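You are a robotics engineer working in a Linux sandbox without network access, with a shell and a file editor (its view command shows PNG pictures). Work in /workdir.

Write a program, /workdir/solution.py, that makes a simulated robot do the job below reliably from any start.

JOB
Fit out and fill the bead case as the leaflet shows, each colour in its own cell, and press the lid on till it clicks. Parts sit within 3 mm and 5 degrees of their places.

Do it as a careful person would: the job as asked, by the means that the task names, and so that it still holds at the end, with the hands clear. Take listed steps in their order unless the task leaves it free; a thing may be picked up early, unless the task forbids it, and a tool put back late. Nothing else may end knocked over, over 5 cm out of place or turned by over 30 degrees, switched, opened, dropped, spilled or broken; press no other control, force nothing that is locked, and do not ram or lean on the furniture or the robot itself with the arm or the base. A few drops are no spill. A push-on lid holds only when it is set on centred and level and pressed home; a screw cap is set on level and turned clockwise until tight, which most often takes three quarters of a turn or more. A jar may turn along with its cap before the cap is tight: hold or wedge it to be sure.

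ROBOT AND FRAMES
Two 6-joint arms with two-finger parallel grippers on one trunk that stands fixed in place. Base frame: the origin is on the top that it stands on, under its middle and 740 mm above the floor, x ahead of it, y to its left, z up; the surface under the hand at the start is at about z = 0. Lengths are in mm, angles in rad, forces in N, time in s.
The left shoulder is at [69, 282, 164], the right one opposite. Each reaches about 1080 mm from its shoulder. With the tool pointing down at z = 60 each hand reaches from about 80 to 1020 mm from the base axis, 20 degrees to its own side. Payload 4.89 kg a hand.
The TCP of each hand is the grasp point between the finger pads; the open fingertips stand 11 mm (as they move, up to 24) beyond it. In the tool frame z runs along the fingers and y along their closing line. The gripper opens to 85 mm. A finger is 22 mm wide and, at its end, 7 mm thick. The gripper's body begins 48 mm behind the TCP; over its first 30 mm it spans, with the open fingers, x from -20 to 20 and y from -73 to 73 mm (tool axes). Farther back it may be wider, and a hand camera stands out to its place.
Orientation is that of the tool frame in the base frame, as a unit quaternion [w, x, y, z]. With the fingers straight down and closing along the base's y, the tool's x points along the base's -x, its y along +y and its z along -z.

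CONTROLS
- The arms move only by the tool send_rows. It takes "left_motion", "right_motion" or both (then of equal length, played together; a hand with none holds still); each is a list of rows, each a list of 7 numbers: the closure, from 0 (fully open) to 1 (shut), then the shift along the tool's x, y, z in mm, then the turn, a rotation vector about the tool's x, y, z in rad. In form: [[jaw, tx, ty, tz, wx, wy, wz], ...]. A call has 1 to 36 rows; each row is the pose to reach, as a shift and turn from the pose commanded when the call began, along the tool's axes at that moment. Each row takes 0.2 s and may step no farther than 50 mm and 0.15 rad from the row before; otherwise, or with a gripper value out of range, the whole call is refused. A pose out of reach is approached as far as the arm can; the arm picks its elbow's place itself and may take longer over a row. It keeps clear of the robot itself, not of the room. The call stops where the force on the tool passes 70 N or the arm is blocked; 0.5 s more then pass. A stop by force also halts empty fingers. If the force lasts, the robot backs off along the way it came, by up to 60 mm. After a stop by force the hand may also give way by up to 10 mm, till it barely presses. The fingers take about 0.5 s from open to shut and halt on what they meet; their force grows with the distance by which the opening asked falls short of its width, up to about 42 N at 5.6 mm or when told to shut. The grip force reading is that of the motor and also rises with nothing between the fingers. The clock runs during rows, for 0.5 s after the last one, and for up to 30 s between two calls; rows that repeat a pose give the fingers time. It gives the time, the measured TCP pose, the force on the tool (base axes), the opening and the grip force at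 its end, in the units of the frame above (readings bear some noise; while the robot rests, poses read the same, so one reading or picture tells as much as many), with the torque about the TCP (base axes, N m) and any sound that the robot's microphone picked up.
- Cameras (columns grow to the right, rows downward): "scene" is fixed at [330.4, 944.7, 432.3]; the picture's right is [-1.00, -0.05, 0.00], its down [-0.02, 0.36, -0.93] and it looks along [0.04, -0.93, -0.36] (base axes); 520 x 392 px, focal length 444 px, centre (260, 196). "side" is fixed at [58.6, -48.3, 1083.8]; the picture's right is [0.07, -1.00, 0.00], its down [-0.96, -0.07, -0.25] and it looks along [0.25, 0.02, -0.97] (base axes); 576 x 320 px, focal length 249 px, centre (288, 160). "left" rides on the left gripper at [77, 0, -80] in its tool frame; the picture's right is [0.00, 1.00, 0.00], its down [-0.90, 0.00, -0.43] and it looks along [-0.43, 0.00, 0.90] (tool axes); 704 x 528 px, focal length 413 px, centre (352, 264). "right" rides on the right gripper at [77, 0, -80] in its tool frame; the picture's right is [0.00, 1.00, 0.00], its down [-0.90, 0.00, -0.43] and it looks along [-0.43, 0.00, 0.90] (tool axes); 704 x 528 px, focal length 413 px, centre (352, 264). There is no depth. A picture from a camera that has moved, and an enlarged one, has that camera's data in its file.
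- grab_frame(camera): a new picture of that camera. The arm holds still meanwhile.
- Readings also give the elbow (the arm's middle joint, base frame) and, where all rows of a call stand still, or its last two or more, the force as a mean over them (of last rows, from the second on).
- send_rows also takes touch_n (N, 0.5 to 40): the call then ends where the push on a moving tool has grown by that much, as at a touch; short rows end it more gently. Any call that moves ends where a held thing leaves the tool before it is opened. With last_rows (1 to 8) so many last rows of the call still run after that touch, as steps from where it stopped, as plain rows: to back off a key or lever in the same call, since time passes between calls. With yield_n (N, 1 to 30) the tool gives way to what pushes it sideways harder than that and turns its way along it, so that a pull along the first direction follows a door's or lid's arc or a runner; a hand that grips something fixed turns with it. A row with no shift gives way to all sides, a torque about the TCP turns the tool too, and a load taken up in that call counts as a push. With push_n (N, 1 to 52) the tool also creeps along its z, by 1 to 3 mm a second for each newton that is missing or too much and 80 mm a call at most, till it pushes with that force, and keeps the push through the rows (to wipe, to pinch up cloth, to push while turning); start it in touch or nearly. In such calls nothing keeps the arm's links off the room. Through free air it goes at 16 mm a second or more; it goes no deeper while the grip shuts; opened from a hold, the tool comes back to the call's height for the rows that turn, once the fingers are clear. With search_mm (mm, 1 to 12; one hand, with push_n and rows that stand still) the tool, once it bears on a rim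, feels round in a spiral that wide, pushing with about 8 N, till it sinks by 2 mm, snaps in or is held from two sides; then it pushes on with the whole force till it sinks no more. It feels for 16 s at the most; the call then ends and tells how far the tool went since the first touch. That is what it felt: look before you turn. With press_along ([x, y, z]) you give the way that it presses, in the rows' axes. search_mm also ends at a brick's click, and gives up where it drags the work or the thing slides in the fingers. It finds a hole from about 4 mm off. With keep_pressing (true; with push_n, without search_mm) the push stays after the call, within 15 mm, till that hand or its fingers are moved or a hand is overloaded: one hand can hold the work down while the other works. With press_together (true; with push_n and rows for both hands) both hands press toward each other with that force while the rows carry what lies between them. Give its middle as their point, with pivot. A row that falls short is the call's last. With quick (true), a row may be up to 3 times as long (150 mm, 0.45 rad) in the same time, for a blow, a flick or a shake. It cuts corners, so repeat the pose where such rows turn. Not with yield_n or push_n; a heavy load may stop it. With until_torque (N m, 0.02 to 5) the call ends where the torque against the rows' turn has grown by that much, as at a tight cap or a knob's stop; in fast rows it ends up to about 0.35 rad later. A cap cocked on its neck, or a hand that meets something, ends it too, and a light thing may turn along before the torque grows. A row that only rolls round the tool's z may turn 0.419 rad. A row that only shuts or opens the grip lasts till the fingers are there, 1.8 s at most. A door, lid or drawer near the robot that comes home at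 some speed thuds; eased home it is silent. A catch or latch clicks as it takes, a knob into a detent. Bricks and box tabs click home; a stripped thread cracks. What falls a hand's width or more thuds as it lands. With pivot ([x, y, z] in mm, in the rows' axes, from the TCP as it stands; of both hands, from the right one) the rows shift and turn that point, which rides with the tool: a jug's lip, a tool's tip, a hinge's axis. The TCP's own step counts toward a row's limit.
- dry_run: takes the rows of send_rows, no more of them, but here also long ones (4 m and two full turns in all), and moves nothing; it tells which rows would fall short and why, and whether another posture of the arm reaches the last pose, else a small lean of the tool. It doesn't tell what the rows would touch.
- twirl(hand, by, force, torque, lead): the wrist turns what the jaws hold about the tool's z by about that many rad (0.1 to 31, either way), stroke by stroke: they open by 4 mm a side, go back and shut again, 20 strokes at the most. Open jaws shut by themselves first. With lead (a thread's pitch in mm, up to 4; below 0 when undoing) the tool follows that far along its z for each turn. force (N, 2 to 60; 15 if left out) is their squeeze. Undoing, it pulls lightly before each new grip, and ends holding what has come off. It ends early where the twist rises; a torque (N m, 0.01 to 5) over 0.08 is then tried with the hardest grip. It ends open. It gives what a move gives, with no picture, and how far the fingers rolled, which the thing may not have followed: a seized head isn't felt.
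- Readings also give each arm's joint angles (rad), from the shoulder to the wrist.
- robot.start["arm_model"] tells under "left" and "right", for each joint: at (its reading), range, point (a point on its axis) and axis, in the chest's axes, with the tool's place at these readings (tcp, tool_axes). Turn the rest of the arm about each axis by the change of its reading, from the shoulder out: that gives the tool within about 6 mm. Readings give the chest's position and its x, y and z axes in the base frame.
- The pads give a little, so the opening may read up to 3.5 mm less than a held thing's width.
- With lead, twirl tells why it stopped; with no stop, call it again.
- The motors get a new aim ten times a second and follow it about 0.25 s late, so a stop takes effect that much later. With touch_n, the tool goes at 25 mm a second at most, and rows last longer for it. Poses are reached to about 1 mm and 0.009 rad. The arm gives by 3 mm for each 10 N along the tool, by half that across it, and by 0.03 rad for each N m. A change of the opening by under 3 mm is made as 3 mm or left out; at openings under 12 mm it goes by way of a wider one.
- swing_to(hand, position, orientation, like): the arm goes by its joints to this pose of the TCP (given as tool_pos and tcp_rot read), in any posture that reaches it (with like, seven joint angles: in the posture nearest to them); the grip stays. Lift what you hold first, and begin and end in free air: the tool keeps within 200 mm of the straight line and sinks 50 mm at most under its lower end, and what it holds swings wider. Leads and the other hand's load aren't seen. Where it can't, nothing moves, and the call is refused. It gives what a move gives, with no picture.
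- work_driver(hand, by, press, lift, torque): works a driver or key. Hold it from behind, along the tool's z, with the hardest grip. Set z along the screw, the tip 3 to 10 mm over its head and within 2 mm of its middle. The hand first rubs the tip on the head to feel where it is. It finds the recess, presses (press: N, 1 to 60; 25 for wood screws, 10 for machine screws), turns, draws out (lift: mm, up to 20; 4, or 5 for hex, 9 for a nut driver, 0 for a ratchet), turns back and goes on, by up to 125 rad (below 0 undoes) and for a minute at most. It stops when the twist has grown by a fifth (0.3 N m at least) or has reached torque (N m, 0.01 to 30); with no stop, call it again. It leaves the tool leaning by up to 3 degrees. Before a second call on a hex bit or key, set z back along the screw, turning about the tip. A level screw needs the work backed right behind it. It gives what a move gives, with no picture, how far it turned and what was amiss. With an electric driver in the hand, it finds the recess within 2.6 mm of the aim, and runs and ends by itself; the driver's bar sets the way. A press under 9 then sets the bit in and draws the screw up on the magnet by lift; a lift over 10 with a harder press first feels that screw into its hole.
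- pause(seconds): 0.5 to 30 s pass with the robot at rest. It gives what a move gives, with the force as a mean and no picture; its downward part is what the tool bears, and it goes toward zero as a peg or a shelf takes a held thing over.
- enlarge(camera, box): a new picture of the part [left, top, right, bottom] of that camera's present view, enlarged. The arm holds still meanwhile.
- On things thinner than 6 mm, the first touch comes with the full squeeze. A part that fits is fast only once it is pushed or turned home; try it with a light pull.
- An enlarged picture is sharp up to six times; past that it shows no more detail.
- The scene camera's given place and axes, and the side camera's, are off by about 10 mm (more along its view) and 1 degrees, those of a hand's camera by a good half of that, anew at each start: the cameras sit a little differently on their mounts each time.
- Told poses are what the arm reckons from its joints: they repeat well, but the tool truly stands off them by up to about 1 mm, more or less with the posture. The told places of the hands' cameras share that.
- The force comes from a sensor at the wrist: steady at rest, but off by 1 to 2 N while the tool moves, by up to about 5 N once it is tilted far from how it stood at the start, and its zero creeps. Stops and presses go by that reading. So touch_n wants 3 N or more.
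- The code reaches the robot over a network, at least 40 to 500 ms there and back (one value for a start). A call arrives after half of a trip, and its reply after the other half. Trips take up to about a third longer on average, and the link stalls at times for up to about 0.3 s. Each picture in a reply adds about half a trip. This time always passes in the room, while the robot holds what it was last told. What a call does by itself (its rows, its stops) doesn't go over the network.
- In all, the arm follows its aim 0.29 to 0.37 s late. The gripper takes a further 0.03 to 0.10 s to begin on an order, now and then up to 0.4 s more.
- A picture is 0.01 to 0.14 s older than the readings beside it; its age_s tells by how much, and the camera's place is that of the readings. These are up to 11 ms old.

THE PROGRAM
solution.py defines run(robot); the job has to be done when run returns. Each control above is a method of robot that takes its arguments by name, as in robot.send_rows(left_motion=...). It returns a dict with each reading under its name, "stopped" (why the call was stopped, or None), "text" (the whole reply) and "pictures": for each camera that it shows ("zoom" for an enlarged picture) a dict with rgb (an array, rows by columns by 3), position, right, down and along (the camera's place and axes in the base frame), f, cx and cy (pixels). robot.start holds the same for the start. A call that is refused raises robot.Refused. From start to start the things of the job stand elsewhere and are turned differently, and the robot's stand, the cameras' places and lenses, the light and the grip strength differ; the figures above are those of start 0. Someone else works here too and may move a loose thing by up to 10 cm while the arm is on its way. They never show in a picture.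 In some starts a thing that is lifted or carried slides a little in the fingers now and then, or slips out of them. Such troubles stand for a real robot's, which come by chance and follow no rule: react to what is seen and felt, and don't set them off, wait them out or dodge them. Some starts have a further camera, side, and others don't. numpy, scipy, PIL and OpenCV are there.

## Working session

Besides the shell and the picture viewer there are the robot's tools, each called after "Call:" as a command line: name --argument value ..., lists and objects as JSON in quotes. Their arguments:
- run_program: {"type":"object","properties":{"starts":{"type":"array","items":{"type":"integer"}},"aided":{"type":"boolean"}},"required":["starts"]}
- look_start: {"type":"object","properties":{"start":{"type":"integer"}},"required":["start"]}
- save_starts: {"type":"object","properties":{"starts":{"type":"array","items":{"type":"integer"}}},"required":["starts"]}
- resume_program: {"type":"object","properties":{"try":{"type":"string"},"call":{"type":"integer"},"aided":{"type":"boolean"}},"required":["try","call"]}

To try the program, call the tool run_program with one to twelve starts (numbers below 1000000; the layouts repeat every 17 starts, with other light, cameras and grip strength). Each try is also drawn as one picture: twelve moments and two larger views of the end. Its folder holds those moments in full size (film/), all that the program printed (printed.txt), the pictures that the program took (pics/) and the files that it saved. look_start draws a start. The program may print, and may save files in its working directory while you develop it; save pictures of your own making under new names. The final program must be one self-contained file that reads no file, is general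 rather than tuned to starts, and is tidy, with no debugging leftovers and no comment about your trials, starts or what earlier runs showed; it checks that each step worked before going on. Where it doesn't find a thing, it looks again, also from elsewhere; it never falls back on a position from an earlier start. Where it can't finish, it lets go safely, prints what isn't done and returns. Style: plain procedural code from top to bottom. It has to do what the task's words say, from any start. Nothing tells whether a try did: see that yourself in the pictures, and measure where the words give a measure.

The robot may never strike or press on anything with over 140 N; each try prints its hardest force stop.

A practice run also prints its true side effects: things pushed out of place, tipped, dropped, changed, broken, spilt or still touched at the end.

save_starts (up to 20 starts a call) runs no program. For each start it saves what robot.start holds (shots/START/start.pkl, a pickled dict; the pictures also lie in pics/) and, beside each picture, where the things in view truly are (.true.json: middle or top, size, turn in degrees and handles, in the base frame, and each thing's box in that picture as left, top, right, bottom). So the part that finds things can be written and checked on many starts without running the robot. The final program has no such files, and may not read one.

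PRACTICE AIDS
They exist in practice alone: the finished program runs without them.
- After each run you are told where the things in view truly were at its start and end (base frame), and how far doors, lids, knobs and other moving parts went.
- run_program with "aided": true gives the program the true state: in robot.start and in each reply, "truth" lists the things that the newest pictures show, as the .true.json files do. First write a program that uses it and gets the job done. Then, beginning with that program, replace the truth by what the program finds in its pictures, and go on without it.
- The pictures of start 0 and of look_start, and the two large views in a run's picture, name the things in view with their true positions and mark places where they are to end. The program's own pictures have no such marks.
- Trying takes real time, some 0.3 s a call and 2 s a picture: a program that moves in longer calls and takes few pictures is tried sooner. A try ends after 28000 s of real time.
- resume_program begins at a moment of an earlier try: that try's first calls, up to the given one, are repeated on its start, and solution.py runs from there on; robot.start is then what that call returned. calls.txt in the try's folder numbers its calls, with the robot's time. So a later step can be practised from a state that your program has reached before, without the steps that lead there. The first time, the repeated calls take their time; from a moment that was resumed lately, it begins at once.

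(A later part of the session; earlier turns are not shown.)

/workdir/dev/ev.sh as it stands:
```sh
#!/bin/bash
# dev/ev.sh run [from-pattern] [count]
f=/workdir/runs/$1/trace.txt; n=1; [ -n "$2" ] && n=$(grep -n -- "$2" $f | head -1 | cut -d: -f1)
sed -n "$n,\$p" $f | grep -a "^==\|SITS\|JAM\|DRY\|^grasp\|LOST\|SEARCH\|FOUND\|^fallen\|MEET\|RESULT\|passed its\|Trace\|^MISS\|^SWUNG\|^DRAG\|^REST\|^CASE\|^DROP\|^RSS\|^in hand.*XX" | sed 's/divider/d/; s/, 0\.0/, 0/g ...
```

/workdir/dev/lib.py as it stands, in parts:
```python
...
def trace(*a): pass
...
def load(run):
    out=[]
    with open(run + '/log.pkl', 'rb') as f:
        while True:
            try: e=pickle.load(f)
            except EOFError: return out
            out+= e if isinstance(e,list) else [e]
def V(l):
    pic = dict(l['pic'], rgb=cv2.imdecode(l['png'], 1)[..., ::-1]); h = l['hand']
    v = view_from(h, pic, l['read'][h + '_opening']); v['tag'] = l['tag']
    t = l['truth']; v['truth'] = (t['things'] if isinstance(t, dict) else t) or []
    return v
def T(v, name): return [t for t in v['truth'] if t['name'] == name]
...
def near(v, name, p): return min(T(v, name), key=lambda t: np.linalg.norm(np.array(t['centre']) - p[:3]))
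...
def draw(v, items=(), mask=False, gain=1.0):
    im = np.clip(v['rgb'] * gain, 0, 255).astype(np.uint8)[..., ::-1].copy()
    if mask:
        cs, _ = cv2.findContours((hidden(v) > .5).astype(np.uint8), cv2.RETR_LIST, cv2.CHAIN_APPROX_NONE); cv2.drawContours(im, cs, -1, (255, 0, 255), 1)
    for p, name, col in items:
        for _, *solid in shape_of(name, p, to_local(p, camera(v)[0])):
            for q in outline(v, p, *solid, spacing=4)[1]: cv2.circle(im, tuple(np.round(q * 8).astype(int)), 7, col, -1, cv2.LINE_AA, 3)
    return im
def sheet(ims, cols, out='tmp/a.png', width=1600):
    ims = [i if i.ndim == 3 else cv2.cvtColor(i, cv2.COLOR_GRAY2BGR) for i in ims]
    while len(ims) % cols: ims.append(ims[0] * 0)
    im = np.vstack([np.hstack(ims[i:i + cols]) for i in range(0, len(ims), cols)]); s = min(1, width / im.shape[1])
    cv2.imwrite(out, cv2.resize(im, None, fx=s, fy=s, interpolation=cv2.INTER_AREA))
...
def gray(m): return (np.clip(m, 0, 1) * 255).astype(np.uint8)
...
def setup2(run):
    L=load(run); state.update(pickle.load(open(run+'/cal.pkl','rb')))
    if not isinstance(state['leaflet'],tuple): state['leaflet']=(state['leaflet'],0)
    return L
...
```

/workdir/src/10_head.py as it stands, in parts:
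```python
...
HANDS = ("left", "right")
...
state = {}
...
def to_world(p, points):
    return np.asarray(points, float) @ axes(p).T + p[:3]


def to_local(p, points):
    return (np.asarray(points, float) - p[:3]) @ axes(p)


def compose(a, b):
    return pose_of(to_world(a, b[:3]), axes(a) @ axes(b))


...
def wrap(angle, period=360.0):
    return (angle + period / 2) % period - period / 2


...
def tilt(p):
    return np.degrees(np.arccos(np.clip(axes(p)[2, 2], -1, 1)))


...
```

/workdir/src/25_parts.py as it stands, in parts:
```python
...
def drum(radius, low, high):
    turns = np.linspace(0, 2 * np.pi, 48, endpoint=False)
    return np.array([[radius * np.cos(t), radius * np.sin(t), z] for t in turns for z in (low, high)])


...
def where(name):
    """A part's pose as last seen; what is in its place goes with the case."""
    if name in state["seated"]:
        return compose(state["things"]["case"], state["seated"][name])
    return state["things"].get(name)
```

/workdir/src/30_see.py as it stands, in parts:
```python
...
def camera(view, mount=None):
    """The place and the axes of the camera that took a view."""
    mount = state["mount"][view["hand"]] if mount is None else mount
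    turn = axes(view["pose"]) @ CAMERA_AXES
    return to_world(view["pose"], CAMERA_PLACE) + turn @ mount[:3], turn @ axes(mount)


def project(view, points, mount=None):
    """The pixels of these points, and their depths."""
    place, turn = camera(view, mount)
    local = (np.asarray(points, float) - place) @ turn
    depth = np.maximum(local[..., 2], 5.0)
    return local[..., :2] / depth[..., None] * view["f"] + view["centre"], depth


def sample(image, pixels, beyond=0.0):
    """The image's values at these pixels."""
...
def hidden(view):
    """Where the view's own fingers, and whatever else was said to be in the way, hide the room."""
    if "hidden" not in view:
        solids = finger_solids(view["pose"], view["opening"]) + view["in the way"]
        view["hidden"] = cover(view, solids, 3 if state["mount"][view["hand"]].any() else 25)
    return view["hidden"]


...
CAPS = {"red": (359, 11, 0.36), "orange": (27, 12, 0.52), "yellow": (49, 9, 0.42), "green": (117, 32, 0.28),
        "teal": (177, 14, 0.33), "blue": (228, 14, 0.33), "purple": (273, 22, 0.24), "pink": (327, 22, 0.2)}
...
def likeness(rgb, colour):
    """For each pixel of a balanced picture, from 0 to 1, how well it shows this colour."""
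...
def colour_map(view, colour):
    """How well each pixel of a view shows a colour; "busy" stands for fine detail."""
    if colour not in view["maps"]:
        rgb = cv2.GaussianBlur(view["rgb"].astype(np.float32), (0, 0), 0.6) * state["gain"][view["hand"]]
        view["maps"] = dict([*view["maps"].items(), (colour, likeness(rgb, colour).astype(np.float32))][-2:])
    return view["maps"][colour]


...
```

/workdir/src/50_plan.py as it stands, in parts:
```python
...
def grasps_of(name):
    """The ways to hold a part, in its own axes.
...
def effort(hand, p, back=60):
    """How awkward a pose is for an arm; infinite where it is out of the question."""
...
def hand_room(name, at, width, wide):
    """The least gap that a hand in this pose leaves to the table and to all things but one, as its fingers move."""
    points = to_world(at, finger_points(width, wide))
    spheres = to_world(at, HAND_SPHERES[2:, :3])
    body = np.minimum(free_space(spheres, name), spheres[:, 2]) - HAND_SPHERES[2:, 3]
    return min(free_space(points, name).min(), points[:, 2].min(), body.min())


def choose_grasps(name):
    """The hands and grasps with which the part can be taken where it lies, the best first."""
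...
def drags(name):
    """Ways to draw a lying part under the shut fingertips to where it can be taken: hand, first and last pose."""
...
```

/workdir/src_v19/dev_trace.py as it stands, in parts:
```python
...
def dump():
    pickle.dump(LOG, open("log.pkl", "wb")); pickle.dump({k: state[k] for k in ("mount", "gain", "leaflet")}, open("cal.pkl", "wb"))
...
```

```bash
cd /workdir && cat dev/lib.py; cat dev/potbench.py; cat tmp/show2.py tmp/pots.py
```

```text
import pickle, glob, os, sys, time
import numpy as np
np.set_printoptions(suppress=True, precision=2, linewidth=170)
os.chdir('/workdir')
for f in sorted(glob.glob('src/[0-8]*.py')): exec(compile(open(f).read(), f, 'exec'))
def note(*a): pass
def trace(*a): pass
RUNS = sorted(glob.glob('runs/01[12]_start*'), key=lambda d: int(d.split('start')[1]))
def load(run):
    out=[]
    with open(run + '/log.pkl', 'rb') as f:
        while True:
            try: e=pickle.load(f)
            except EOFError: return out
            out+= e if isinstance(e,list) else [e]
def V(l):
    pic = dict(l['pic'], rgb=cv2.imdecode(l['png'], 1)[..., ::-1]); h = l['hand']
    v = view_from(h, pic, l['read'][h + '_opening']); v['tag'] = l['tag']
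    t = l['truth']; v['truth'] = (t['things'] if isinstance(t, dict) else t) or []
    return v
def T(v, name): return [t for t in v['truth'] if t['name'] == name]
def TP(t): return pose(*t['centre'], t['yaw'])
def near(v, name, p): return min(T(v, name), key=lambda t: np.linalg.norm(np.array(t['centre']) - p[:3]))
def setup(run):
    state['mount'] = {h: np.zeros(6) for h in HANDS}
    if os.path.exists(run + '/cal.pkl'): state.update(pickle.load(open(run + '/cal.pkl', 'rb')))
    return load(run)
def draw(v, items=(), mask=False, gain=1.0):
    im = np.clip(v['rgb'] * gain, 0, 255).astype(np.uint8)[..., ::-1].copy()
    if mask:
        cs, _ = cv2.findContours((hidden(v) > .5).astype(np.uint8), cv2.RETR_LIST, cv2.CHAIN_APPROX_NONE); cv2.drawContours(im, cs, -1, (255, 0, 255), 1)
    for p, name, col in items:
        for _, *solid in shape_of(name, p, to_local(p, camera(v)[0])):
            for q in outline(v, p, *solid, spacing=4)[1]: cv2.circle(im, tuple(np.round(q * 8).astype(int)), 7, col, -1, cv2.LINE_AA, 3)
    return im
def sheet(ims, cols, out='tmp/a.png', width=1600):
    ims = [i if i.ndim == 3 else cv2.cvtColor(i, cv2.COLOR_GRAY2BGR) for i in ims]
    while len(ims) % cols: ims.append(ims[0] * 0)
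    im = np.vstack([np.hstack(ims[i:i + cols]) for i in range(0, len(ims), cols)]); s = min(1, width / im.shape[1])
    cv2.imwrite(out, cv2.resize(im, None, fx=s, fy=s, interpolation=cv2.INTER_AREA))
def setup(run):
    L = load(run); state['mount'] = {h: np.zeros(6) for h in HANDS}; state['gain'] = {}
    for h in HANDS: balance([V(l) for l in L if l['tag'] == 'survey' and l['hand'] == h])
    if os.path.exists(run + '/cal.pkl'): state.update(pickle.load(open(run + '/cal.pkl', 'rb')))
    return L
def pick(L, tag, k=0): return V([l for l in L if l['tag'].startswith(tag)][k])
def gray(m): return (np.clip(m, 0, 1) * 255).astype(np.uint8)
NAMES={'bead case':'case','case lid':'lid'}
def things(v):
    out=[];pots=T(v,'bead pot')
    for t in v['truth']:
        if t['name']=='bead pot':
            if len(pots)==8: out.append((list(CAPS)[pots.index(t)]+' pot',t))
        elif t['name'] in('bead case','case lid','long divider','short divider','clip box'): out.append((NAMES.get(t['name'],t['name']),t))
    return out
def err(name,p,t):
    q=TP(t); 
    if 'pot' in name: q[3]=p[3]
    return np.r_[to_local(q,p[:3]),wrap(p[3]-q[3],180),p[4],p[5]]
def stats(S):
    for k in sorted(S):
        a=np.array(S[k]); print(k,len(a),'mean',a[:,:-1].mean(0),'sd',a[:,:-1].std(0),'max',np.abs(a[:,:-1]).max(0),'sup',np.percentile(a[:,-1],[0,5,50]))
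from collections import defaultdict
rng=np.random.default_rng(0)
def crop(v,p,pt,marks,half=(50,50),k=3.2,gain=1.3,colour=None):
    c=project(v,to_world(p,pt))[0]; x0=int(np.clip(c[0]-half[0],0,704-2*half[0])); y0=int(np.clip(c[1]-half[1],0,528-2*half[1]))
    im=(draw(v,gain=gain) if colour is None else cv2.cvtColor(gray(colour_map(v,colour)),8))[y0:y0+2*half[1],x0:x0+2*half[0]]; im=cv2.resize(im,None,fx=k,fy=k,interpolation=cv2.INTER_CUBIC)
    for u in (project(v,to_world(p,marks))[0]-[x0,y0]+.5)*k-.5: cv2.circle(im,tuple(np.round(u).astype(int)),2,(0,0,255),-1)
    return im
state['leaflet']=(600,0)

def setup2(run):
    L=load(run); state.update(pickle.load(open(run+'/cal.pkl','rb')))
    if not isinstance(state['leaflet'],tuple): state['leaflet']=(state['leaflet'],0)
    return L
state.update(jams=[],sag={h:0 for h in HANDS},held={h:None for h in HANDS},shun={h:[] for h in HANDS},load={h:np.zeros((0,4)) for h in HANDS},seated={},things={},failed=[],busy='left')
def off_truth(*a): return ''
exec(open('dev/lib.py').read())
import re
if len(sys.argv)>1 and sys.argv[1]=='make':
    out=[]
    for r in sorted(glob.glob('runs/01[5-9]_*')+glob.glob('runs/02*')):
        if not os.path.exists(r+'/cal.pkl') or not os.path.exists(r+'/log.pkl'): continue
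        L=None; pics=[]; seen=set()
        for line in open(r+'/trace.txt',errors='ignore'):
            if line.startswith('  pic'): pics.append(int(line.split()[1]))
            elif line.startswith(('SEARCH','FOUND')): pics=[]
            elif line.startswith('fallen'):
                w=line.split()
                if w[2]=='pot' and pics:
                    L=L or load(r); ls=[L[i] for i in pics if i<len(L)]; t=ls[-1]['truth']; t=(t['things'] if isinstance(t,dict) else t) or []
                    ps=[x for x in t if x['name']=='bead pot']
                    if len(ps)==8:
                        t=ps[list(CAPS).index(w[1])]; key=(w[1],tuple(t['centre']),len(ls)>5)
                        if sum(k==key for k in [s[0] for s in seen])<2:
                            seen.add((key,pics[0])); out.append(dict(run=r,name=w[1]+' pot',ls=ls,t=t,cal=pickle.load(open(r+'/cal.pkl','rb')),pics=pics))
                pics=[]
    for i,o in enumerate(out): pickle.dump(o,open(f'tmp/pb_{i:03d}.pkl','wb'))
    print(len(out)); sys.exit()
files=sorted(glob.glob('tmp/pb_*.pkl')); part=sys.argv[1:]
for f in files:
    if part and part[0]!='all' and f[7:10] not in part: continue
    o=pickle.load(open(f,'rb')); state.update(o['cal']); t=o['t']; name=o['name']
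    if not isinstance(state['leaflet'],tuple): state['leaflet']=(state['leaflet'],0)
    state['things']={k:v for k,v in o['ls'][-1]['things'].items() if k!=name}; vs=[V(l) for l in o['ls']]
    wide=len(vs)>5; t0=time.time(); got=[]
    def note(*a):
        if a[0]=='fallen': got.append(a[2])
    p=locate_fallen(vs,name,TABLE_MIDDLE if wide else np.array(t['centre'][:2])+[25,-20],TABLE_SPAN if wide else 230)
    e=None if p is None else np.linalg.norm(p[:3]-t['centre'])
    ok=e is not None and e<(25 if wide else 4) and (wide or abs(tilt(p)-t['tilt'])<12)
    print(f[7:10],'ok ' if ok else 'BAD',o['run'][5:],name[:-4],len(vs),np.round(t['centre']).astype(int).tolist(),t['tilt'],'%.2f'%got[0],'-' if p is None else '%.1f %d'%(e,tilt(p)),'%.0fs'%(time.time()-t0),flush=True)
import sys
exec(open('dev/lib.py').read())
ims=[]
for a in sys.argv[1:]:
    r,ks=a.split(':'); L=setup2('runs/'+r)
    for k in ks.split(','):
        l=L[int(k)]; v=V(l); im=draw(v,[(p,n,(0,255,0)) for n,p in l['things'].items() if 'pot' not in n],gain=1.1)
        cv2.putText(im,r[4:]+' '+k+' '+l['tag'][:22],(5,25),0,0.8,(0,0,255),2); ims.append(im)
sheet(ims,3 if len(ims)>4 else 2,width=1400)
exec(open('dev/lib.py').read())
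L=load('runs/'+sys.argv[1]); seen={}
for i,l in enumerate(L):
    t=l['truth']; t=(t['things'] if isinstance(t,dict) else t) or []
    for x in t:
        if x['name']=='bead pot':
            k=tuple(int(round(c/12)) for c in x['centre']); seen.setdefault(k,[x['centre'],x['tilt'],i,i]); seen[k][3]=i
for v in sorted(seen.values(),key=lambda v:v[2]): print(v)
print(len(L), [ (x['name'],x['centre'],x['size']) for x in t if x['name'] not in ('bead pot','long divider','short divider')])
```

```bash
cd /workdir && n=$(grep -an "grasp red pot right set down 52 \[267.6, -200.0, 28.6, -61.8" runs/022_start29/trace.txt | head -1 | cut -d: -f1); sed -n "$n,+16p" runs/022_start29/trace.txt | cut -c1-260; W=150 dev/ev.sh 022_start31 "== pink pot" 16;  W=150 dev/ev.sh 022_start32 "== teal pot" 20
```

```text
grasp red pot right set down 52 [267.6, -200.0, 28.6, -61.8, -40.0, -0.0]
    1148.5 r [244.8, -157.5, 86.1, -61.8, -40.0, -0.0] err [-0.5, 0.8, 0.8] F [-1.0, -1.3, 1.4] op 52.2 0.1
    1149.8 r [244.8, -157.5, 86.1, -61.8, -40.0, -0.0] err [-0.2, -0.1, -0.6] F [-1.7, -1.1, 1.5] op 52.2 0.1
  pic 135 close_on>take>take right
part red pot [-0.0, -0.2, -0.7] 0.0 0.39 | true [-0.3, -1.2, -1.0] yaw 89.8 tilt 88
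    1151.9 r [235.7, -140.5, 121.0, -61.8, -40.0, -0.0] err [-0.1, -0.5, -0.4] F [-1.6, -1.1, 1.3] op 52.2 0.0
SEARCH red pot [279.3, -221.8, 17.0, 118.2, 90.0, 0.0]
    1156.5 r [332.2, -193.3, 211.5, -151.8, -15.0, 0.0] err [-0.3, -1.1, -0.6] F [-0.5, -0.3, 0.5] op 85.1 0.1
  pic 136 look_at>search>take>take right
    1162.0 r [239.7, -243.1, 211.5, 5.7, -15.0, 0.0] err [0.0, -0.4, -0.5] F [0.3, -0.3, 0.6] op 85.1 0.1
    1163.6 r [226.4, -250.2, 211.5, 28.2, -15.0, 0.0] err [-0.4, 0.1, -0.2] F [0.2, 0.0, 0.3] op 85.1 0.0
  pic 137 look_at>search>take>take right
    1167.8 r [307.7, -274.6, 211.5, 118.2, -15.0, 0.0] err [-0.4, -1.0, -0.3] F [0.5, 0.8, 0.6] op 85.1 0.0
  pic 138 look_at>search>take>take right
    1173.6 r [257.7, -181.6, 211.5, -40.2, -15.0, 0.0] err [0.4, -0.4, -0.4] F [0.0, -0.7, 0.9] op 85.1 0.1
    1175.2 r [250.9, -168.9, 211.5, -61.8, -15.0, 0.0] err [0.6, -0.5, -0.4] F [-0.5, -1.1, 1.0] op 85.1 0.1
  pic 139 look_at>search>take>take right
== pink pot
grasp pink pot right put in 52 [484.0, -23.4, 56.7, 30.2, 0, 0]
DROP [380.9, -44.0, 146.7, 57.9, 0, 0]
LOST pink pot [380.9, -44.0, 146.7, 57.9, 0, 0]
SEARCH pink pot [380.9, -44.0, 111.0, 27.9, 0, 0]
fallen pink pot 0.89 [472.0, -44.7, 17.6, 12.8, 84.1, 32.0]
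fallen pink pot 0.98 [472.6, -45.7, 17.1, -74.1, 86.2, -58.2]
FOUND pink pot [472.4, -45.5, 17.0, -15.8, 90.0, 0] | true [0.7, -0.3, 0] yaw -82.2 tilt 88
grasp pink pot right set down 52 [482.0, -48.3, 33.2, -15.8, 0, 0]
REST pink pot [440.0, -80.0, 17.0, 60.0, 90.0, 0] [445.0, -71.3, 33.2, 60.0, 0, 0]
SEARCH pink pot [440.0, -80.0, 17.2, 60.0, 90.0, 0]
fallen pink pot 0.96 [436.7, -78.0, 18.3, 169.7, 81.6, 110.2]
fallen pink pot 0.9 [437.4, -77.4, 16.9, -18.1, 87.0, -78.6]
FOUND pink pot [437.4, -77.5, 17.0, 60.5, 90.0, 0] | true [-0.1, -0.8, 0] yaw -85.5 tilt 88
grasp pink pot right set down 52 [449.6, -56.0, 28.6, 60.5, 40.0, 0]
SEARCH pink pot [437.4, -77.5, 17.0, 60.5, 90.0, 0]
== teal pot
grasp teal pot left set down 52 [235.3, 276.4, 46.5, -31.6, 20.0, 0]
REST teal pot [240.0, 220.0, 21.0, 0, 0, 0] [243.0, 218.3, 46.5, -30.0, 20.0, 0]
DROP [238.9, 247.6, 134.5, -30.8, 20.0, 0]
SEARCH teal pot [236.0, 249.3, 109.0, -0.8, 0, 0]
fallen teal pot 0.94 [184.0, 279.1, 17.9, 102.0, 82.9, -74.4]
fallen teal pot 0.95 [152.3, 280.7, 18.5, -154.0, 86.6, -151.8]
FOUND teal pot [184.1, 279.2, 17.0, 176.6, 90.0, 0] | true [1.1, 0.3, 0] yaw -89.6 tilt 88
== blue pot
grasp blue pot right put in 52 [220.8, -76.5, 56.7, 20.4, 0, 0]
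DROP [221.0, -76.9, 119.2, 20.4, 0, 0]
LOST blue pot [221.0, -76.9, 119.2, 20.4, 0, 0]
SEARCH blue pot [221.0, -76.9, 83.5, 5.4, 0, 0]
fallen blue pot 0.85 [196.2, -55.8, 20.1, -58.5, 81.1, 168.5]
fallen blue pot 0.95 [195.2, -53.8, 16.6, 147.9, 87.4, 11.5]
FOUND blue pot [195.4, -54.1, 17.0, 136.1, 90.0, 0] | true [1.1, 0.9, 0] yaw -86.1 tilt 88
grasp blue pot right set down 58 [195.4, -54.1, 32.1, 46.1, 0, 0]
REST blue pot [200.0, -140.0, 17.0, 120.0, 90.0, 0] [200.0, -140.0, 32.1, 30.0, 0, 0]
SEARCH blue pot [200.0, -140.0, 17.8, 120.0, 90.0, 0]
fallen blue pot 1.0 [185.3, -112.6, 18.5, 97.1, 87.2, 157.9]
```

```bash
cd /workdir && cat > tmp/s1.py <<'E'
exec(open('dev/lib.py').read())
import re
ims=[]
for r,name in (('022_start29','red pot'),('022_start31','pink pot'),('022_start29','teal pot'),('022_start32','pink pot')):
    L=setup2('runs/'+r); lines=open('runs/'+r+'/trace.txt',errors='ignore').read().split('\n')
    n=0
    for i,l in enumerate(lines):
        if l.startswith('part '+name) and 'close_on' in lines[i-1] and float(l.split('|')[0].split()[-1])<0.4 and n<1:
            k=int(lines[i-1].split()[1]); v=V(L[k]); p=L[k]['things'][name]; print(r,k,l); n+=1
            im=draw(v,[(p,name,(0,255,0))],mask=True,gain=1.1); c=project(v,p[:3])[0].astype(int); x0,y0=np.clip(c-110,0,[704-220,528-220])
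            ims.append(cv2.resize(im[y0:y0+220,x0:x0+220],None,fx=2,fy=2)); ims.append(cv2.resize(gray(colour_map(v,name.split()[0]))[y0:y0+220,x0:x0+220],None,fx=2,fy=2))
sheet(ims,4)
E
python tmp/s1.py; W=150 dev/ev.sh 022_start29 "== teal pot" 14;  W=150 dev/ev.sh 022_start32 "== pink pot" 14
```

```text
022_start29 135 part red pot [-0.0, -0.2, -0.7] 0.0 0.39 | true [-0.3, -1.2, -1.0] yaw 89.8 tilt 88
022_start31 187 part pink pot [-0.0, -0.1, -6.9] 0.0 0.32 | true [6.8, -0.7, 0.0] yaw -85.5 tilt 88
022_start29 337 part teal pot [0.0, 0.0, 0.0] 0.0 0.0 | true [1.2, -1.1, 0.0] yaw 83.8 tilt 88
022_start32 271 part pink pot [-0.0, -0.1, -5.6] 0.0 0.17 | true [9.3, 0.4, 0.0] yaw -62.5 tilt 88
== teal pot
grasp teal pot left put in 52 [225.7, 257.7, 56.7, -33.5, 0, 0]
DROP [237.0, 237.0, 145.2, -40.6, 0, 0]
LOST teal pot [237.0, 237.0, 145.2, -40.6, 0, 0]
SEARCH teal pot [237.0, 237.0, 109.5, -10.6, 0, 0]
fallen teal pot 0.88 [217.3, 291.2, 17.9, 78.7, 88.9, -24.8]
fallen teal pot 1.0 [210.1, 322.2, 17.9, 71.6, 86.1, 148.3]
FOUND teal pot [217.4, 291.2, 17.0, 103.1, 90.0, 0] | true [0.6, -0.8, 0] yaw 72.9 tilt 88
grasp teal pot left set down 52 [216.4, 295.6, 32.2, -76.9, 20.0, 0]
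REST teal pot [240.0, 180.0, 17.0, 60.0, 90.0, 0] [242.2, 183.9, 32.2, -120.0, 20.0, 0]
SEARCH teal pot [240.0, 180.0, 16.3, 60.0, 90.0, 0]
fallen teal pot 0.9 [258.1, 208.9, 20.2, 17.6, 83.8, 137.7]
fallen teal pot 0.81 [242.4, 181.3, 17.6, 161.0, 87.2, 100.4]
FOUND teal pot [242.4, 181.5, 17.0, 60.2, 90.0, 0] | true [1.2, -1.1, 0] yaw 83.8 tilt 88
== pink pot
grasp pink pot left put in 52 [324.7, 349.0, 56.7, -30.1, 0, 0]
DROP [325.5, 291.2, 145.2, -38.8, 0, 0]
LOST pink pot [325.5, 291.2, 145.2, -38.8, 0, 0]
SEARCH pink pot [325.5, 291.2, 109.6, -8.8, 0, 0]
fallen pink pot 0.89 [225.2, 243.9, 18.2, 10.8, 86.0, -36.9]
fallen pink pot 0.93 [224.6, 244.2, 17.2, 122.8, 86.0, 76.1]
FOUND pink pot [224.6, 244.1, 17.0, 46.5, 90.0, 0] | true [-1.2, -0.3, 0] yaw -62.5 tilt 88
grasp pink pot left set down 42 [243.5, 264.0, 25.7, 46.5, 55.0, 0]
SEARCH pink pot [221.7, 240.1, 17.0, 46.5, 90.0, 0]
fallen pink pot 0.91 [224.1, 244.2, 18.5, 150.8, 88.0, 105.4]
fallen pink pot 0.95 [224.5, 243.8, 17.5, -120.5, 89.4, -167.1]
FOUND pink pot [224.6, 243.9, 17.0, 46.9, 90.0, 0] | true [-1.1, -0.2, 0] yaw -62.9 tilt 88
grasp pink pot left set down 42 [243.4, 263.9, 25.7, 46.9, 55.0, 0]
```

View /workdir/tmp/a.png

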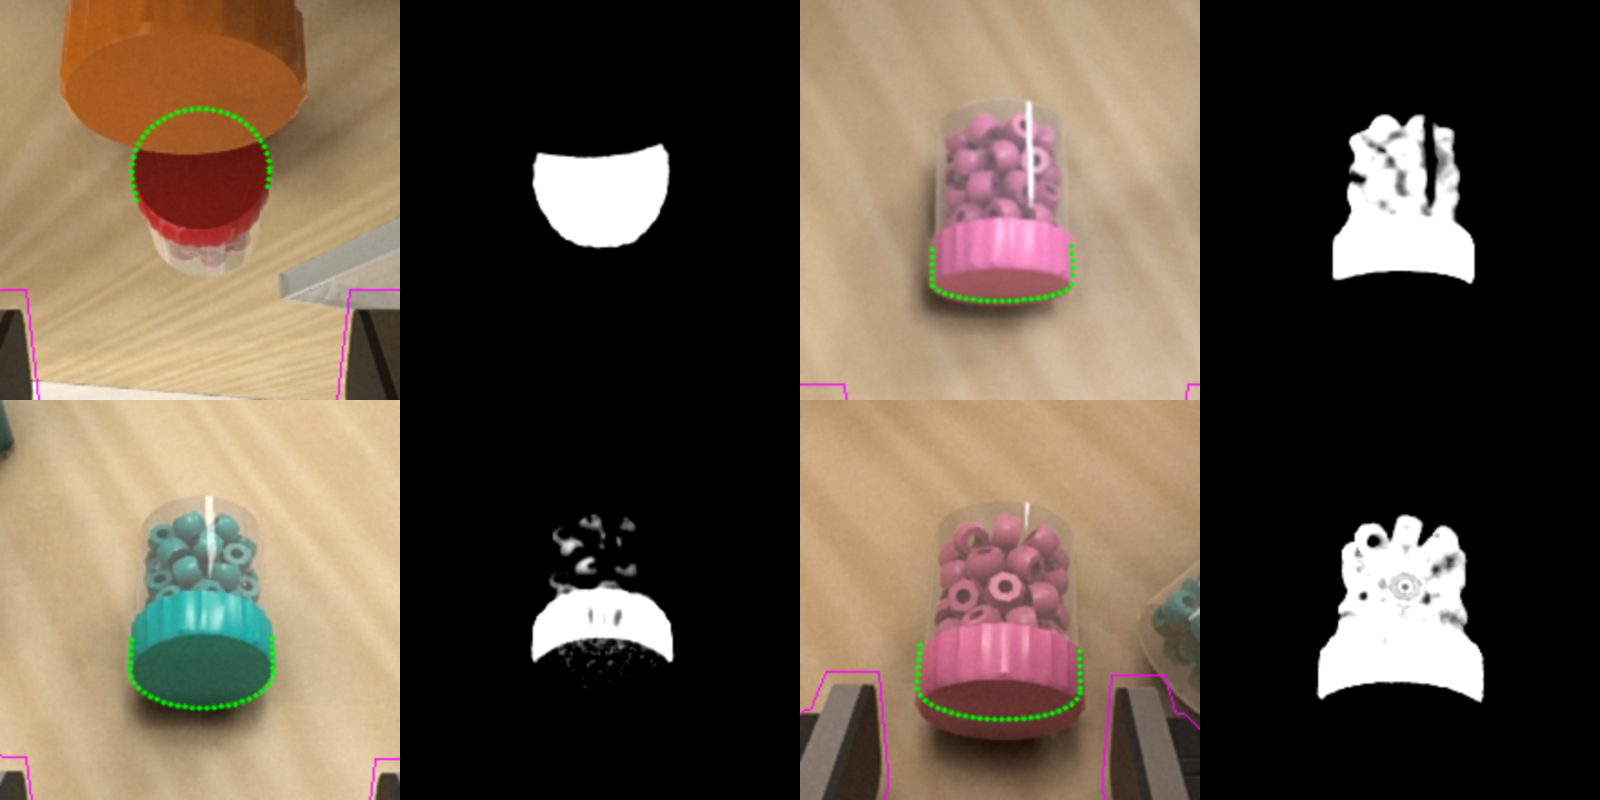

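```bash
cd /workdir && W=140 dev/ev.sh 022_start28 "== long divider 2" 30; echo; W=140 dev/ev.sh 022_start19 "== short divider 2" 45
```

```text
== long d 2
grasp long d 2 left put in 24 [420.4, 210.7, 42.8, -87.6, 0, 0]
SEARCH long d 2 [420.8, 201.8, 19.0, 92.4, 0, 0]
fallen long d 2 0.91 [412.3, 200.9, 18.9, 92.8, -0.1, 0.4]
fallen long d 2 0.89 [414.6, 201.2, 19.0, 92.8, -0.1, -7.7]
FOUND long d 2 [412.7, 201.1, 19.0, 92.8, 0, 0] | true [0.7, -3.4, 0] yaw 0.2 tilt 8
grasp long d 2 left put in 24 [412.2, 210.1, 42.8, -87.2, 0, 0]
DROP [344.3, 118.5, 144.8, -86.8, 0, 0]
LOST long d 2 [344.3, 118.5, 144.8, -86.8, 0, 0]
SEARCH long d 2 [344.8, 109.5, 121.0, 93.2, 0, 0]
fallen long d 2 0.87 [374.0, 133.4, 24.0, 110.1, -6.9, -35.2]
fallen long d 2 0.86 [374.1, 133.5, 23.7, 110.1, -6.8, -35.0]
FOUND long d 2 [374.1, 133.5, 23.7, 110.1, -6.8, -35.0] | true [-0.8, -0.6, -0.7] yaw -0.1 tilt 36
== long d 2
SEARCH long d 2 [374.1, 133.5, 23.7, 110.1, -6.8, -35.0]
fallen long d 2 0.87 [373.8, 133.6, 23.7, 110.1, -6.6, -35.0]
fallen long d 2 0.88 [374.1, 133.4, 23.6, 110.1, -6.7, -35.3]
FOUND long d 2 [374.1, 133.4, 23.6, 110.1, -6.7, -35.3] | true [-0.7, -0.7, -0.6] yaw -0.1 tilt 36
== long d 2
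SEARCH long d 2 [374.1, 133.4, 23.6, 110.1, -6.7, -35.3]
fallen long d 2 0.89 [373.8, 133.6, 23.7, 110.1, -6.6, -35.1]
fallen long d 2 0.88 [374.1, 133.7, 23.6, 110.1, -6.8, -35.0]
FOUND long d 2 [374.1, 133.7, 23.6, 110.1, -6.8, -35.0] | true [-1.0, -0.6, -0.6] yaw -0.1 tilt 36
RESULT long d 1 True
RESULT long d 2 False
RSS 330 CPU 46.6

== short d 2
grasp short d 2 left put in 24 [306.2, 265.0, 42.8, -92.9, 0, 0]
DROP [316.5, 80.1, 146.2, -11.0, 0, 0]
LOST short d 2 [316.5, 80.1, 146.2, -11.0, 0, 0]
SEARCH short d 2 [293.9, 84.4, 122.4, -11.0, 0, 0]
fallen short d 2 0.84 [293.2, 113.2, 39.5, -1.0, 4.5, -96.6]
fallen short d 2 0.76 [292.9, 113.5, 38.3, -1.1, 4.1, -92.5]
FOUND short d 2 [292.9, 113.5, 38.3, -1.1, 4.1, 87.5] | true [1.1, -1.4, -1.3] yaw 0.1 tilt 90
== short d 3
grasp short d 3 left put in 24 [272.7, 266.5, 42.8, -92.9, 0, 0]
DROP [276.5, 246.2, 143.1, -85.4, 0, 0]
LOST short d 3 [276.5, 246.2, 143.1, -85.4, 0, 0]
SEARCH short d 3 [274.6, 269.2, 119.3, -85.4, 0, 0]
fallen short d 3 0.95 [277.4, 295.0, 14.5, 67.6, 0, 92.1]
fallen short d 3 0.92 [277.4, 295.0, 14.7, 67.6, -0.3, -93.2]
FOUND short d 3 [277.4, 295.0, 13.5, -112.4, 0, -90.0] | true [0.7, 0.9, 0.5] yaw -0.6 tilt 90
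DRAG short d 3 left [277.4, 295.0, 38.3, -22.4, 0, 0] [269.8, 276.5, 38.3, -22.4, 0, 0]
SEARCH short d 3 [269.8, 276.5, 13.5, -112.4, 0, -90.0]
fallen short d 3 0.94 [270.5, 278.2, 14.5, 67.6, 0.1, -92.0]
fallen short d 3 0.92 [270.3, 278.1, 14.5, 67.6, -0.1, 86.7]
FOUND short d 3 [270.4, 278.1, 13.5, -112.4, 0, -90.0] | true [0.8, 1.0, 0.5] yaw -0.6 tilt 90
grasp short d 3 left hand over 44 [252.9, 235.6, 30.8, -112.4, 0, 0]
MEET [200.0, -100.0, 115.0, 205.0, 0, -45.0] [153.1, -108.3, 127.2, -155.0, 0, 45.0]
SWUNG [0.6, -0.6, 0.3, -0.4, 0.1, 0] 0.92 | true [-0.4, 0.8, 1.2] yaw 0.3 tilt 46
SITS short d 3 [0.4, -0.2, -0.7, 0.1, 0, 0] 0.71 | true [0.2, -1.1, 0] yaw 0.0 tilt 0
== short d 2
SEARCH short d 2 [293.2, 114.0, 38.3, -1.0, 4.1, 87.5]
fallen short d 2 0.83 [293.7, 112.7, 37.7, -1.2, 3.6, -94.1]
fallen short d 2 0.78 [293.7, 112.7, 37.7, -1.1, 3.6, -94.4]
FOUND short d 2 [293.7, 112.7, 37.7, -1.1, 3.6, 85.6] | true [0.3, -0.7, -0.7] yaw 0.1 tilt 90
== short d 2
SEARCH short d 2 [293.7, 112.7, 37.7, -1.1, 3.6, 85.6]
fallen short d 2 0.8 [293.7, 112.5, 37.5, -1.1, 3.6, -94.5]
fallen short d 2 0.77 [293.7, 112.6, 37.5, 179.0, -3.6, 93.9]
FOUND short d 2 [293.7, 112.6, 37.5, -1.0, 3.6, 86.1] | true [0.3, -0.6, -0.5] yaw 0.0 tilt 90
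RESULT short d 1 True
RESULT short d 2 False
RESULT short d 3 True
RSS 328 CPU 63.87
```

```bash
cd /workdir && a=$(grep -a "^  pic" runs/022_start28/trace.txt | tail -1 | awk '{print $2}'); b=$(grep -a "^  pic" runs/022_start19/trace.txt | tail -1 | awk '{print $2}'); python tmp/show2.py 022_start28:$((a-3)),$((a-2)),$a 022_start19:$((b-3)),$((b-1)),$b
```

```text
(no output)
```

View /workdir/tmp/a.png

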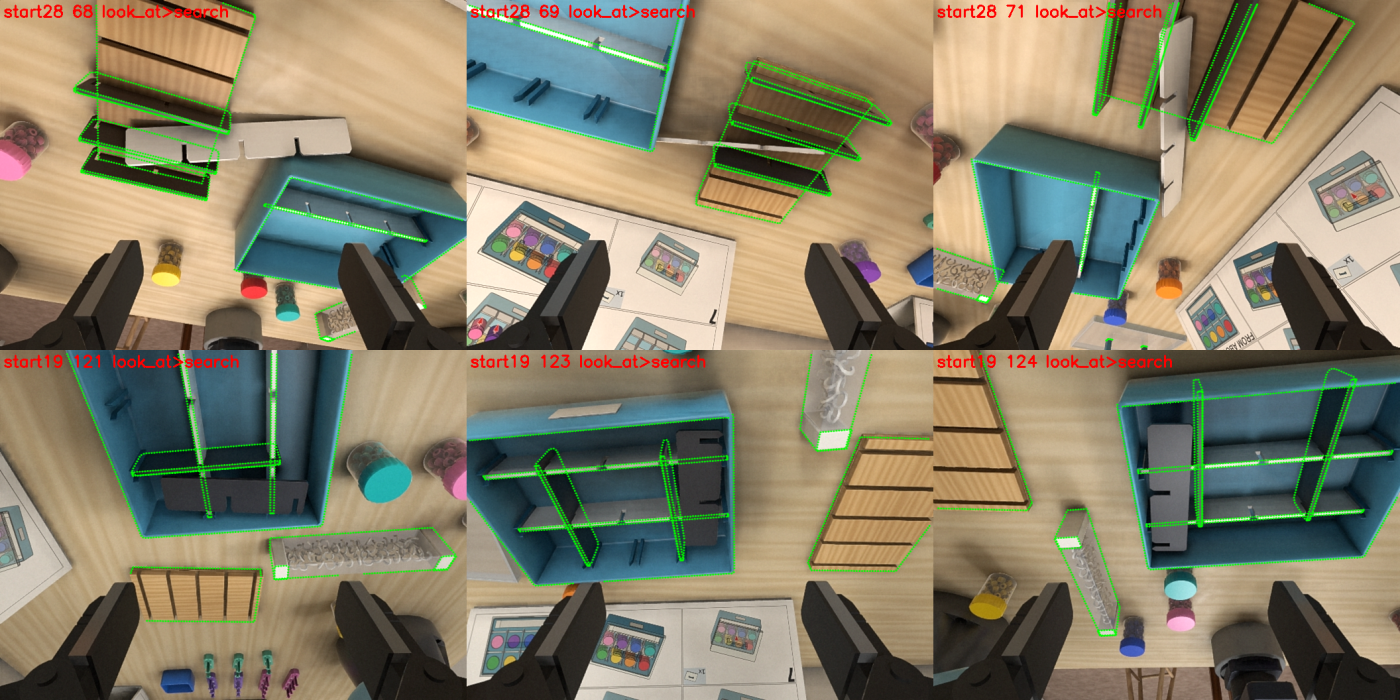

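```bash
cd /workdir && cat tmp/dr.py; cat > tmp/g1.py <<'E'
exec(open('dev/lib.py').read())
CASES=[('022_start28',-1,'long divider 2',[374.1, 133.7, 23.6, 110.1, -6.8, -35.0]),('022_start19',-1,'short divider 2',[293.7, 112.6, 37.5, -1.0, 3.6, 86.1]),('022_start32',-1,'teal pot',[184.1, 279.2, 17.0, 176.6, 90.0, 0])]
for r,k,name,p in CASES:
    L=setup2('runs/'+r); l=L[k]
    if 'pot' in name: l=[x for x in L if 'lid' in x['things'] and 'lid' not in x['seated']][-30]
    state['things']=dict(l['things']); state['seated']=dict(l['seated']); state['seated'].pop(name,None); state['things'][name]=np.array(p)
    res=[]
    for g in grasps_of(name):
        at=compose(where(name),g['pose'])
        if tilt(at)>57: continue
        res.append((hand_room(name,at,g['width'],g['wide']),[effort(h,at) for h in HANDS],g['use'],g['wide'],g['pose']))
    print(name,len(res),'reachable',sum(min(x[1])<np.inf for x in res))
    for x in sorted(res,key=lambda x:-x[0])[:5]: print('  ',np.round(x[0],1),np.round(x[1]),*x[2:])
    for x in [x for x in sorted(res,key=lambda x:-x[0]) if min(x[1])<np.inf][:3]: print('  R',np.round(x[0],1),np.round(x[1]),*x[2:])
    t0=time.time(); print([(h,g['use'],g['pose']) for h,g in choose_grasps(name)][:2], time.time()-t0)
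    t0=time.time(); print(drags(name)[:1], time.time()-t0)
E
python tmp/g1.py
```

```text
exec(open('dev/lib.py').read())
for r,name,p in (('021_start28','long divider 1',pose(405.4, 153.5, 13.3, 94.0, -7.7, -89.0)),('021_start32','long divider 1',pose(471.9, 214.1, 1.5, 99.9, 0, 90.0))):
    L=setup2('runs/'+r); state['things']=dict(L[-1]['things']); state['things'][name]=p
    print(state['leaflet'],{k:v[[0,1,3]].round().tolist() for k,v in state['things'].items() if apart(v,p)<170})
    t=time.time(); print([(h,g['use'],g['wide'],g['pose'].round()) for h,g in choose_grasps(name)][:3],time.time()-t)
    t=time.time()
    for h,a,b in drags(name): print(h,a,b-a)
    print(time.time()-t, room_to_take(name,p))
    for g in grasps_of(name):
        at=compose(p,g['pose'])
        if g['use']=='hand over' and tilt(at)<50 and g['depth']<1 and g['wide']==36 and abs(wrap(at[3]-p[3]))<5: print(at.round(),[round(min(effort(h,at),effort(h,at+pose(0,0,0,180))),1) for h in HANDS],round(hand_room(name,at,30,36),1))
long divider 2 144 reachable 104
   -0.7 [inf inf] set down 20 [83.07  0.   28.94  0.   20.    0.  ]
   -0.7 [inf inf] set down 12 [83.07  0.   28.94  0.   20.    0.  ]
   -0.7 [inf inf] set down 20 [ 83.07  -0.    28.94 180.   -20.     0.  ]
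   -0.7 [inf inf] set down 12 [ 83.07  -0.    28.94 180.   -20.     0.  ]
   -1.2 [ 9. 17.] set down 20 [ 72.93   0.    28.94   0.   -20.     0.  ]
  R -1.2 [ 9. 17.] set down 20 [ 72.93   0.    28.94   0.   -20.     0.  ]
  R -1.2 [ 2. 17.] set down 20 [ 72.93   0.    28.94 180.    20.     0.  ]
  R -1.2 [ 9. 17.] set down 12 [ 72.93   0.    28.94   0.   -20.     0.  ]
[] 1.2101213932037354
[('left', array([374.1, 133.7,  48.4, 290.1,   0. ,   0. ]), array([360.35, 171.26,  48.4 , 290.1 ,   0.  ,   0.  ]))] 0.5956518650054932
short divider 2 48 reachable 48
   -1.3 [1. 8.] hand over 36 [ 46.    22.51   0.     0.    -0.   -90.  ]
   -1.3 [ 9. 16.] hand over 36 [ 46.    22.51   0.   180.     0.    90.  ]
   -1.4 [1. 8.] hand over 44 [ 46.    22.51   0.     0.    -0.   -90.  ]
   -1.4 [ 9. 16.] hand over 44 [ 46.    22.51   0.   180.     0.    90.  ]
   -1.4 [1. 8.] hand over 44 [-28.    22.51   0.     0.    -0.   -90.  ]
  R -1.3 [1. 8.] hand over 36 [ 46.    22.51   0.     0.    -0.   -90.  ]
  R -1.3 [ 9. 16.] hand over 36 [ 46.    22.51   0.   180.     0.    90.  ]
  R -1.4 [1. 8.] hand over 44 [ 46.    22.51   0.     0.    -0.   -90.  ]
[] 0.5411767959594727
[('left', array([293.7, 112.6,  62.3,  -1. ,   0. ,   0. ]), array([353.69, 111.55,  62.3 ,  -1.  ,   0.  ,   0.  ]))] 3.018064022064209
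teal pot 100 reachable 20
   10.0 [inf inf] set down 52 [-16.15   0.    10.    -0.   -90.     0.  ]
   10.0 [inf inf] set down 42 [-16.15   0.    10.    -0.   -90.     0.  ]
   10.0 [inf inf] set down 52 [-16.15   0.    10.   180.    90.     0.  ]
   10.0 [inf inf] set down 42 [-16.15   0.    10.   180.    90.     0.  ]
   10.0 [inf inf] set down 58 [-15.12  -0.     0.   -90.    -0.    90.  ]
  R 0.7 [inf 38.] set down 52 [  -7.92   -0.    -19.92  180.    -45.   -180.  ]
  R 0.7 [inf 38.] set down 42 [  -7.92   -0.    -19.92  180.    -45.   -180.  ]
  R 0.7 [ 1. inf] set down 52 [ -7.92  -0.   -19.92  -0.    45.   180.  ]
[] 0.2640097141265869
[] 1.3841781616210938
```

```bash
cd /workdir && cat > tmp/face.py <<'E'
exec(open('dev/lib.py').read())
S=defaultdict(list)
for r in sorted(glob.glob('runs/02[012]_*')+glob.glob('runs/01[6-8]_*')):
    if not os.path.exists(r+'/cal.pkl') or not os.path.exists(r+'/log.pkl'): continue
    L=setup2(r)
    for i,l in enumerate(L):
        if 'look_at' not in l['tag'] and 'close_on' not in l['tag']: continue
        nxt=[m for m in L[i:i+10] if 'close_on' in m['tag']]
        if not nxt: continue
        for n,p in nxt[0]['things'].items():
            if 'pot' in n and abs(tilt(p)-90)<3:
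                v=V(l)
                if not T(v,'bead pot') or np.linalg.norm(np.array(near(v,'bead pot',p)['centre'])-p[:3])>3: continue
                eye=to_local(p,camera(v)[0])-[0,0,21]
                if eye[2]>0.25*np.linalg.norm(eye):
                    px=project(v,to_world(p,drum(8,21,21)))[0]
                    if sample(hidden(v),px,1.0).max()>0.1: continue
                    c=np.median(sample(v['rgb'],px),0)*state['gain'][v['hand']]
                    S[n].append(c)
pickle.dump(dict(S),open('tmp/face.pkl','wb'))
for n,c in S.items():
    c=np.array(c,np.float32)[None]; h=cv2.cvtColor(c,cv2.COLOR_RGB2HSV)[0]; m=CAPS[n.split()[0]][0]
    print(n,len(h),CAPS[n.split()[0]],'dh',np.percentile(wrap(h[:,0]-m),[5,50,95]),'s',np.percentile(h[:,1],[5,50,95]),'v',np.percentile(h[:,2],[5,50,95]))
E
python tmp/face.py
```

```text
red pot 95 (359, 11, 0.36) dh [ 4.2   5.75 24.05] s [0.57 0.78 0.82] v [0.62 0.72 0.9 ]
blue pot 96 (228, 14, 0.33) dh [1.57 2.59 5.6 ] s [0.49 0.58 0.61] v [0.54 0.67 0.75]
yellow pot 2 (49, 9, 0.42) dh [-5.26 -5.1  -4.94] s [0.75 0.78 0.81] v [0.77 0.79 0.81]
teal pot 50 (177, 14, 0.33) dh [-18.93 -17.9  -16.77] s [0.5  0.52 0.55] v [0.47 0.51 0.57]
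green pot 6 (117, 32, 0.28) dh [-28.46 -13.84 -12.65] s [0.49 0.57 0.6 ] v [0.37 0.44 0.48]
pink pot 74 (327, 22, 0.2) dh [20.86 22.57 26.96] s [0.45 0.47 0.49] v [0.66 0.78 0.85]
```

```bash
cd /workdir && cat > tmp/face2.py <<'E'
exec(open('dev/lib.py').read())
S=pickle.load(open('tmp/face.pkl','rb'))
for k in ([1,1,1],[0.9,1,1.15],[0.85,1,1.22],[0.8,1,1.3]):
    print(k, {n[:-4]:(round(float(likeness(np.array(c,np.float32)[None]*np.float32(k),n.split()[0]).mean()),2), round(float(np.median(wrap(cv2.cvtColor(np.array(c,np.float32)[None]*np.float32(k),cv2.COLOR_RGB2HSV)[0,:,0]-CAPS[n.split()[0]][0]))))) for n,c in S.items()})
E
python tmp/face2.py; ls tmp/pb_* | wc -l
```

```text
[1, 1, 1] {'red': (0.86, 6), 'blue': (1.0, 3), 'yellow': (1.0, -5), 'teal': (0.02, -18), 'green': (1.0, -14), 'pink': (0.3, 23)}
[0.9, 1, 1.15] {'red': (0.86, 4), 'blue': (1.0, 2), 'yellow': (1.0, 1), 'teal': (1.0, -3), 'green': (1.0, -3), 'pink': (1.0, 5)}
[0.85, 1, 1.22] {'red': (0.86, 3), 'blue': (1.0, 1), 'yellow': (1.0, 5), 'teal': (0.99, 3), 'green': (1.0, 4), 'pink': (1.0, -7)}
[0.8, 1, 1.3] {'red': (0.86, 1), 'blue': (1.0, 1), 'yellow': (0.21, 10), 'teal': (0.98, 9), 'green': (1.0, 11), 'pink': (0.1, -26)}
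76
```

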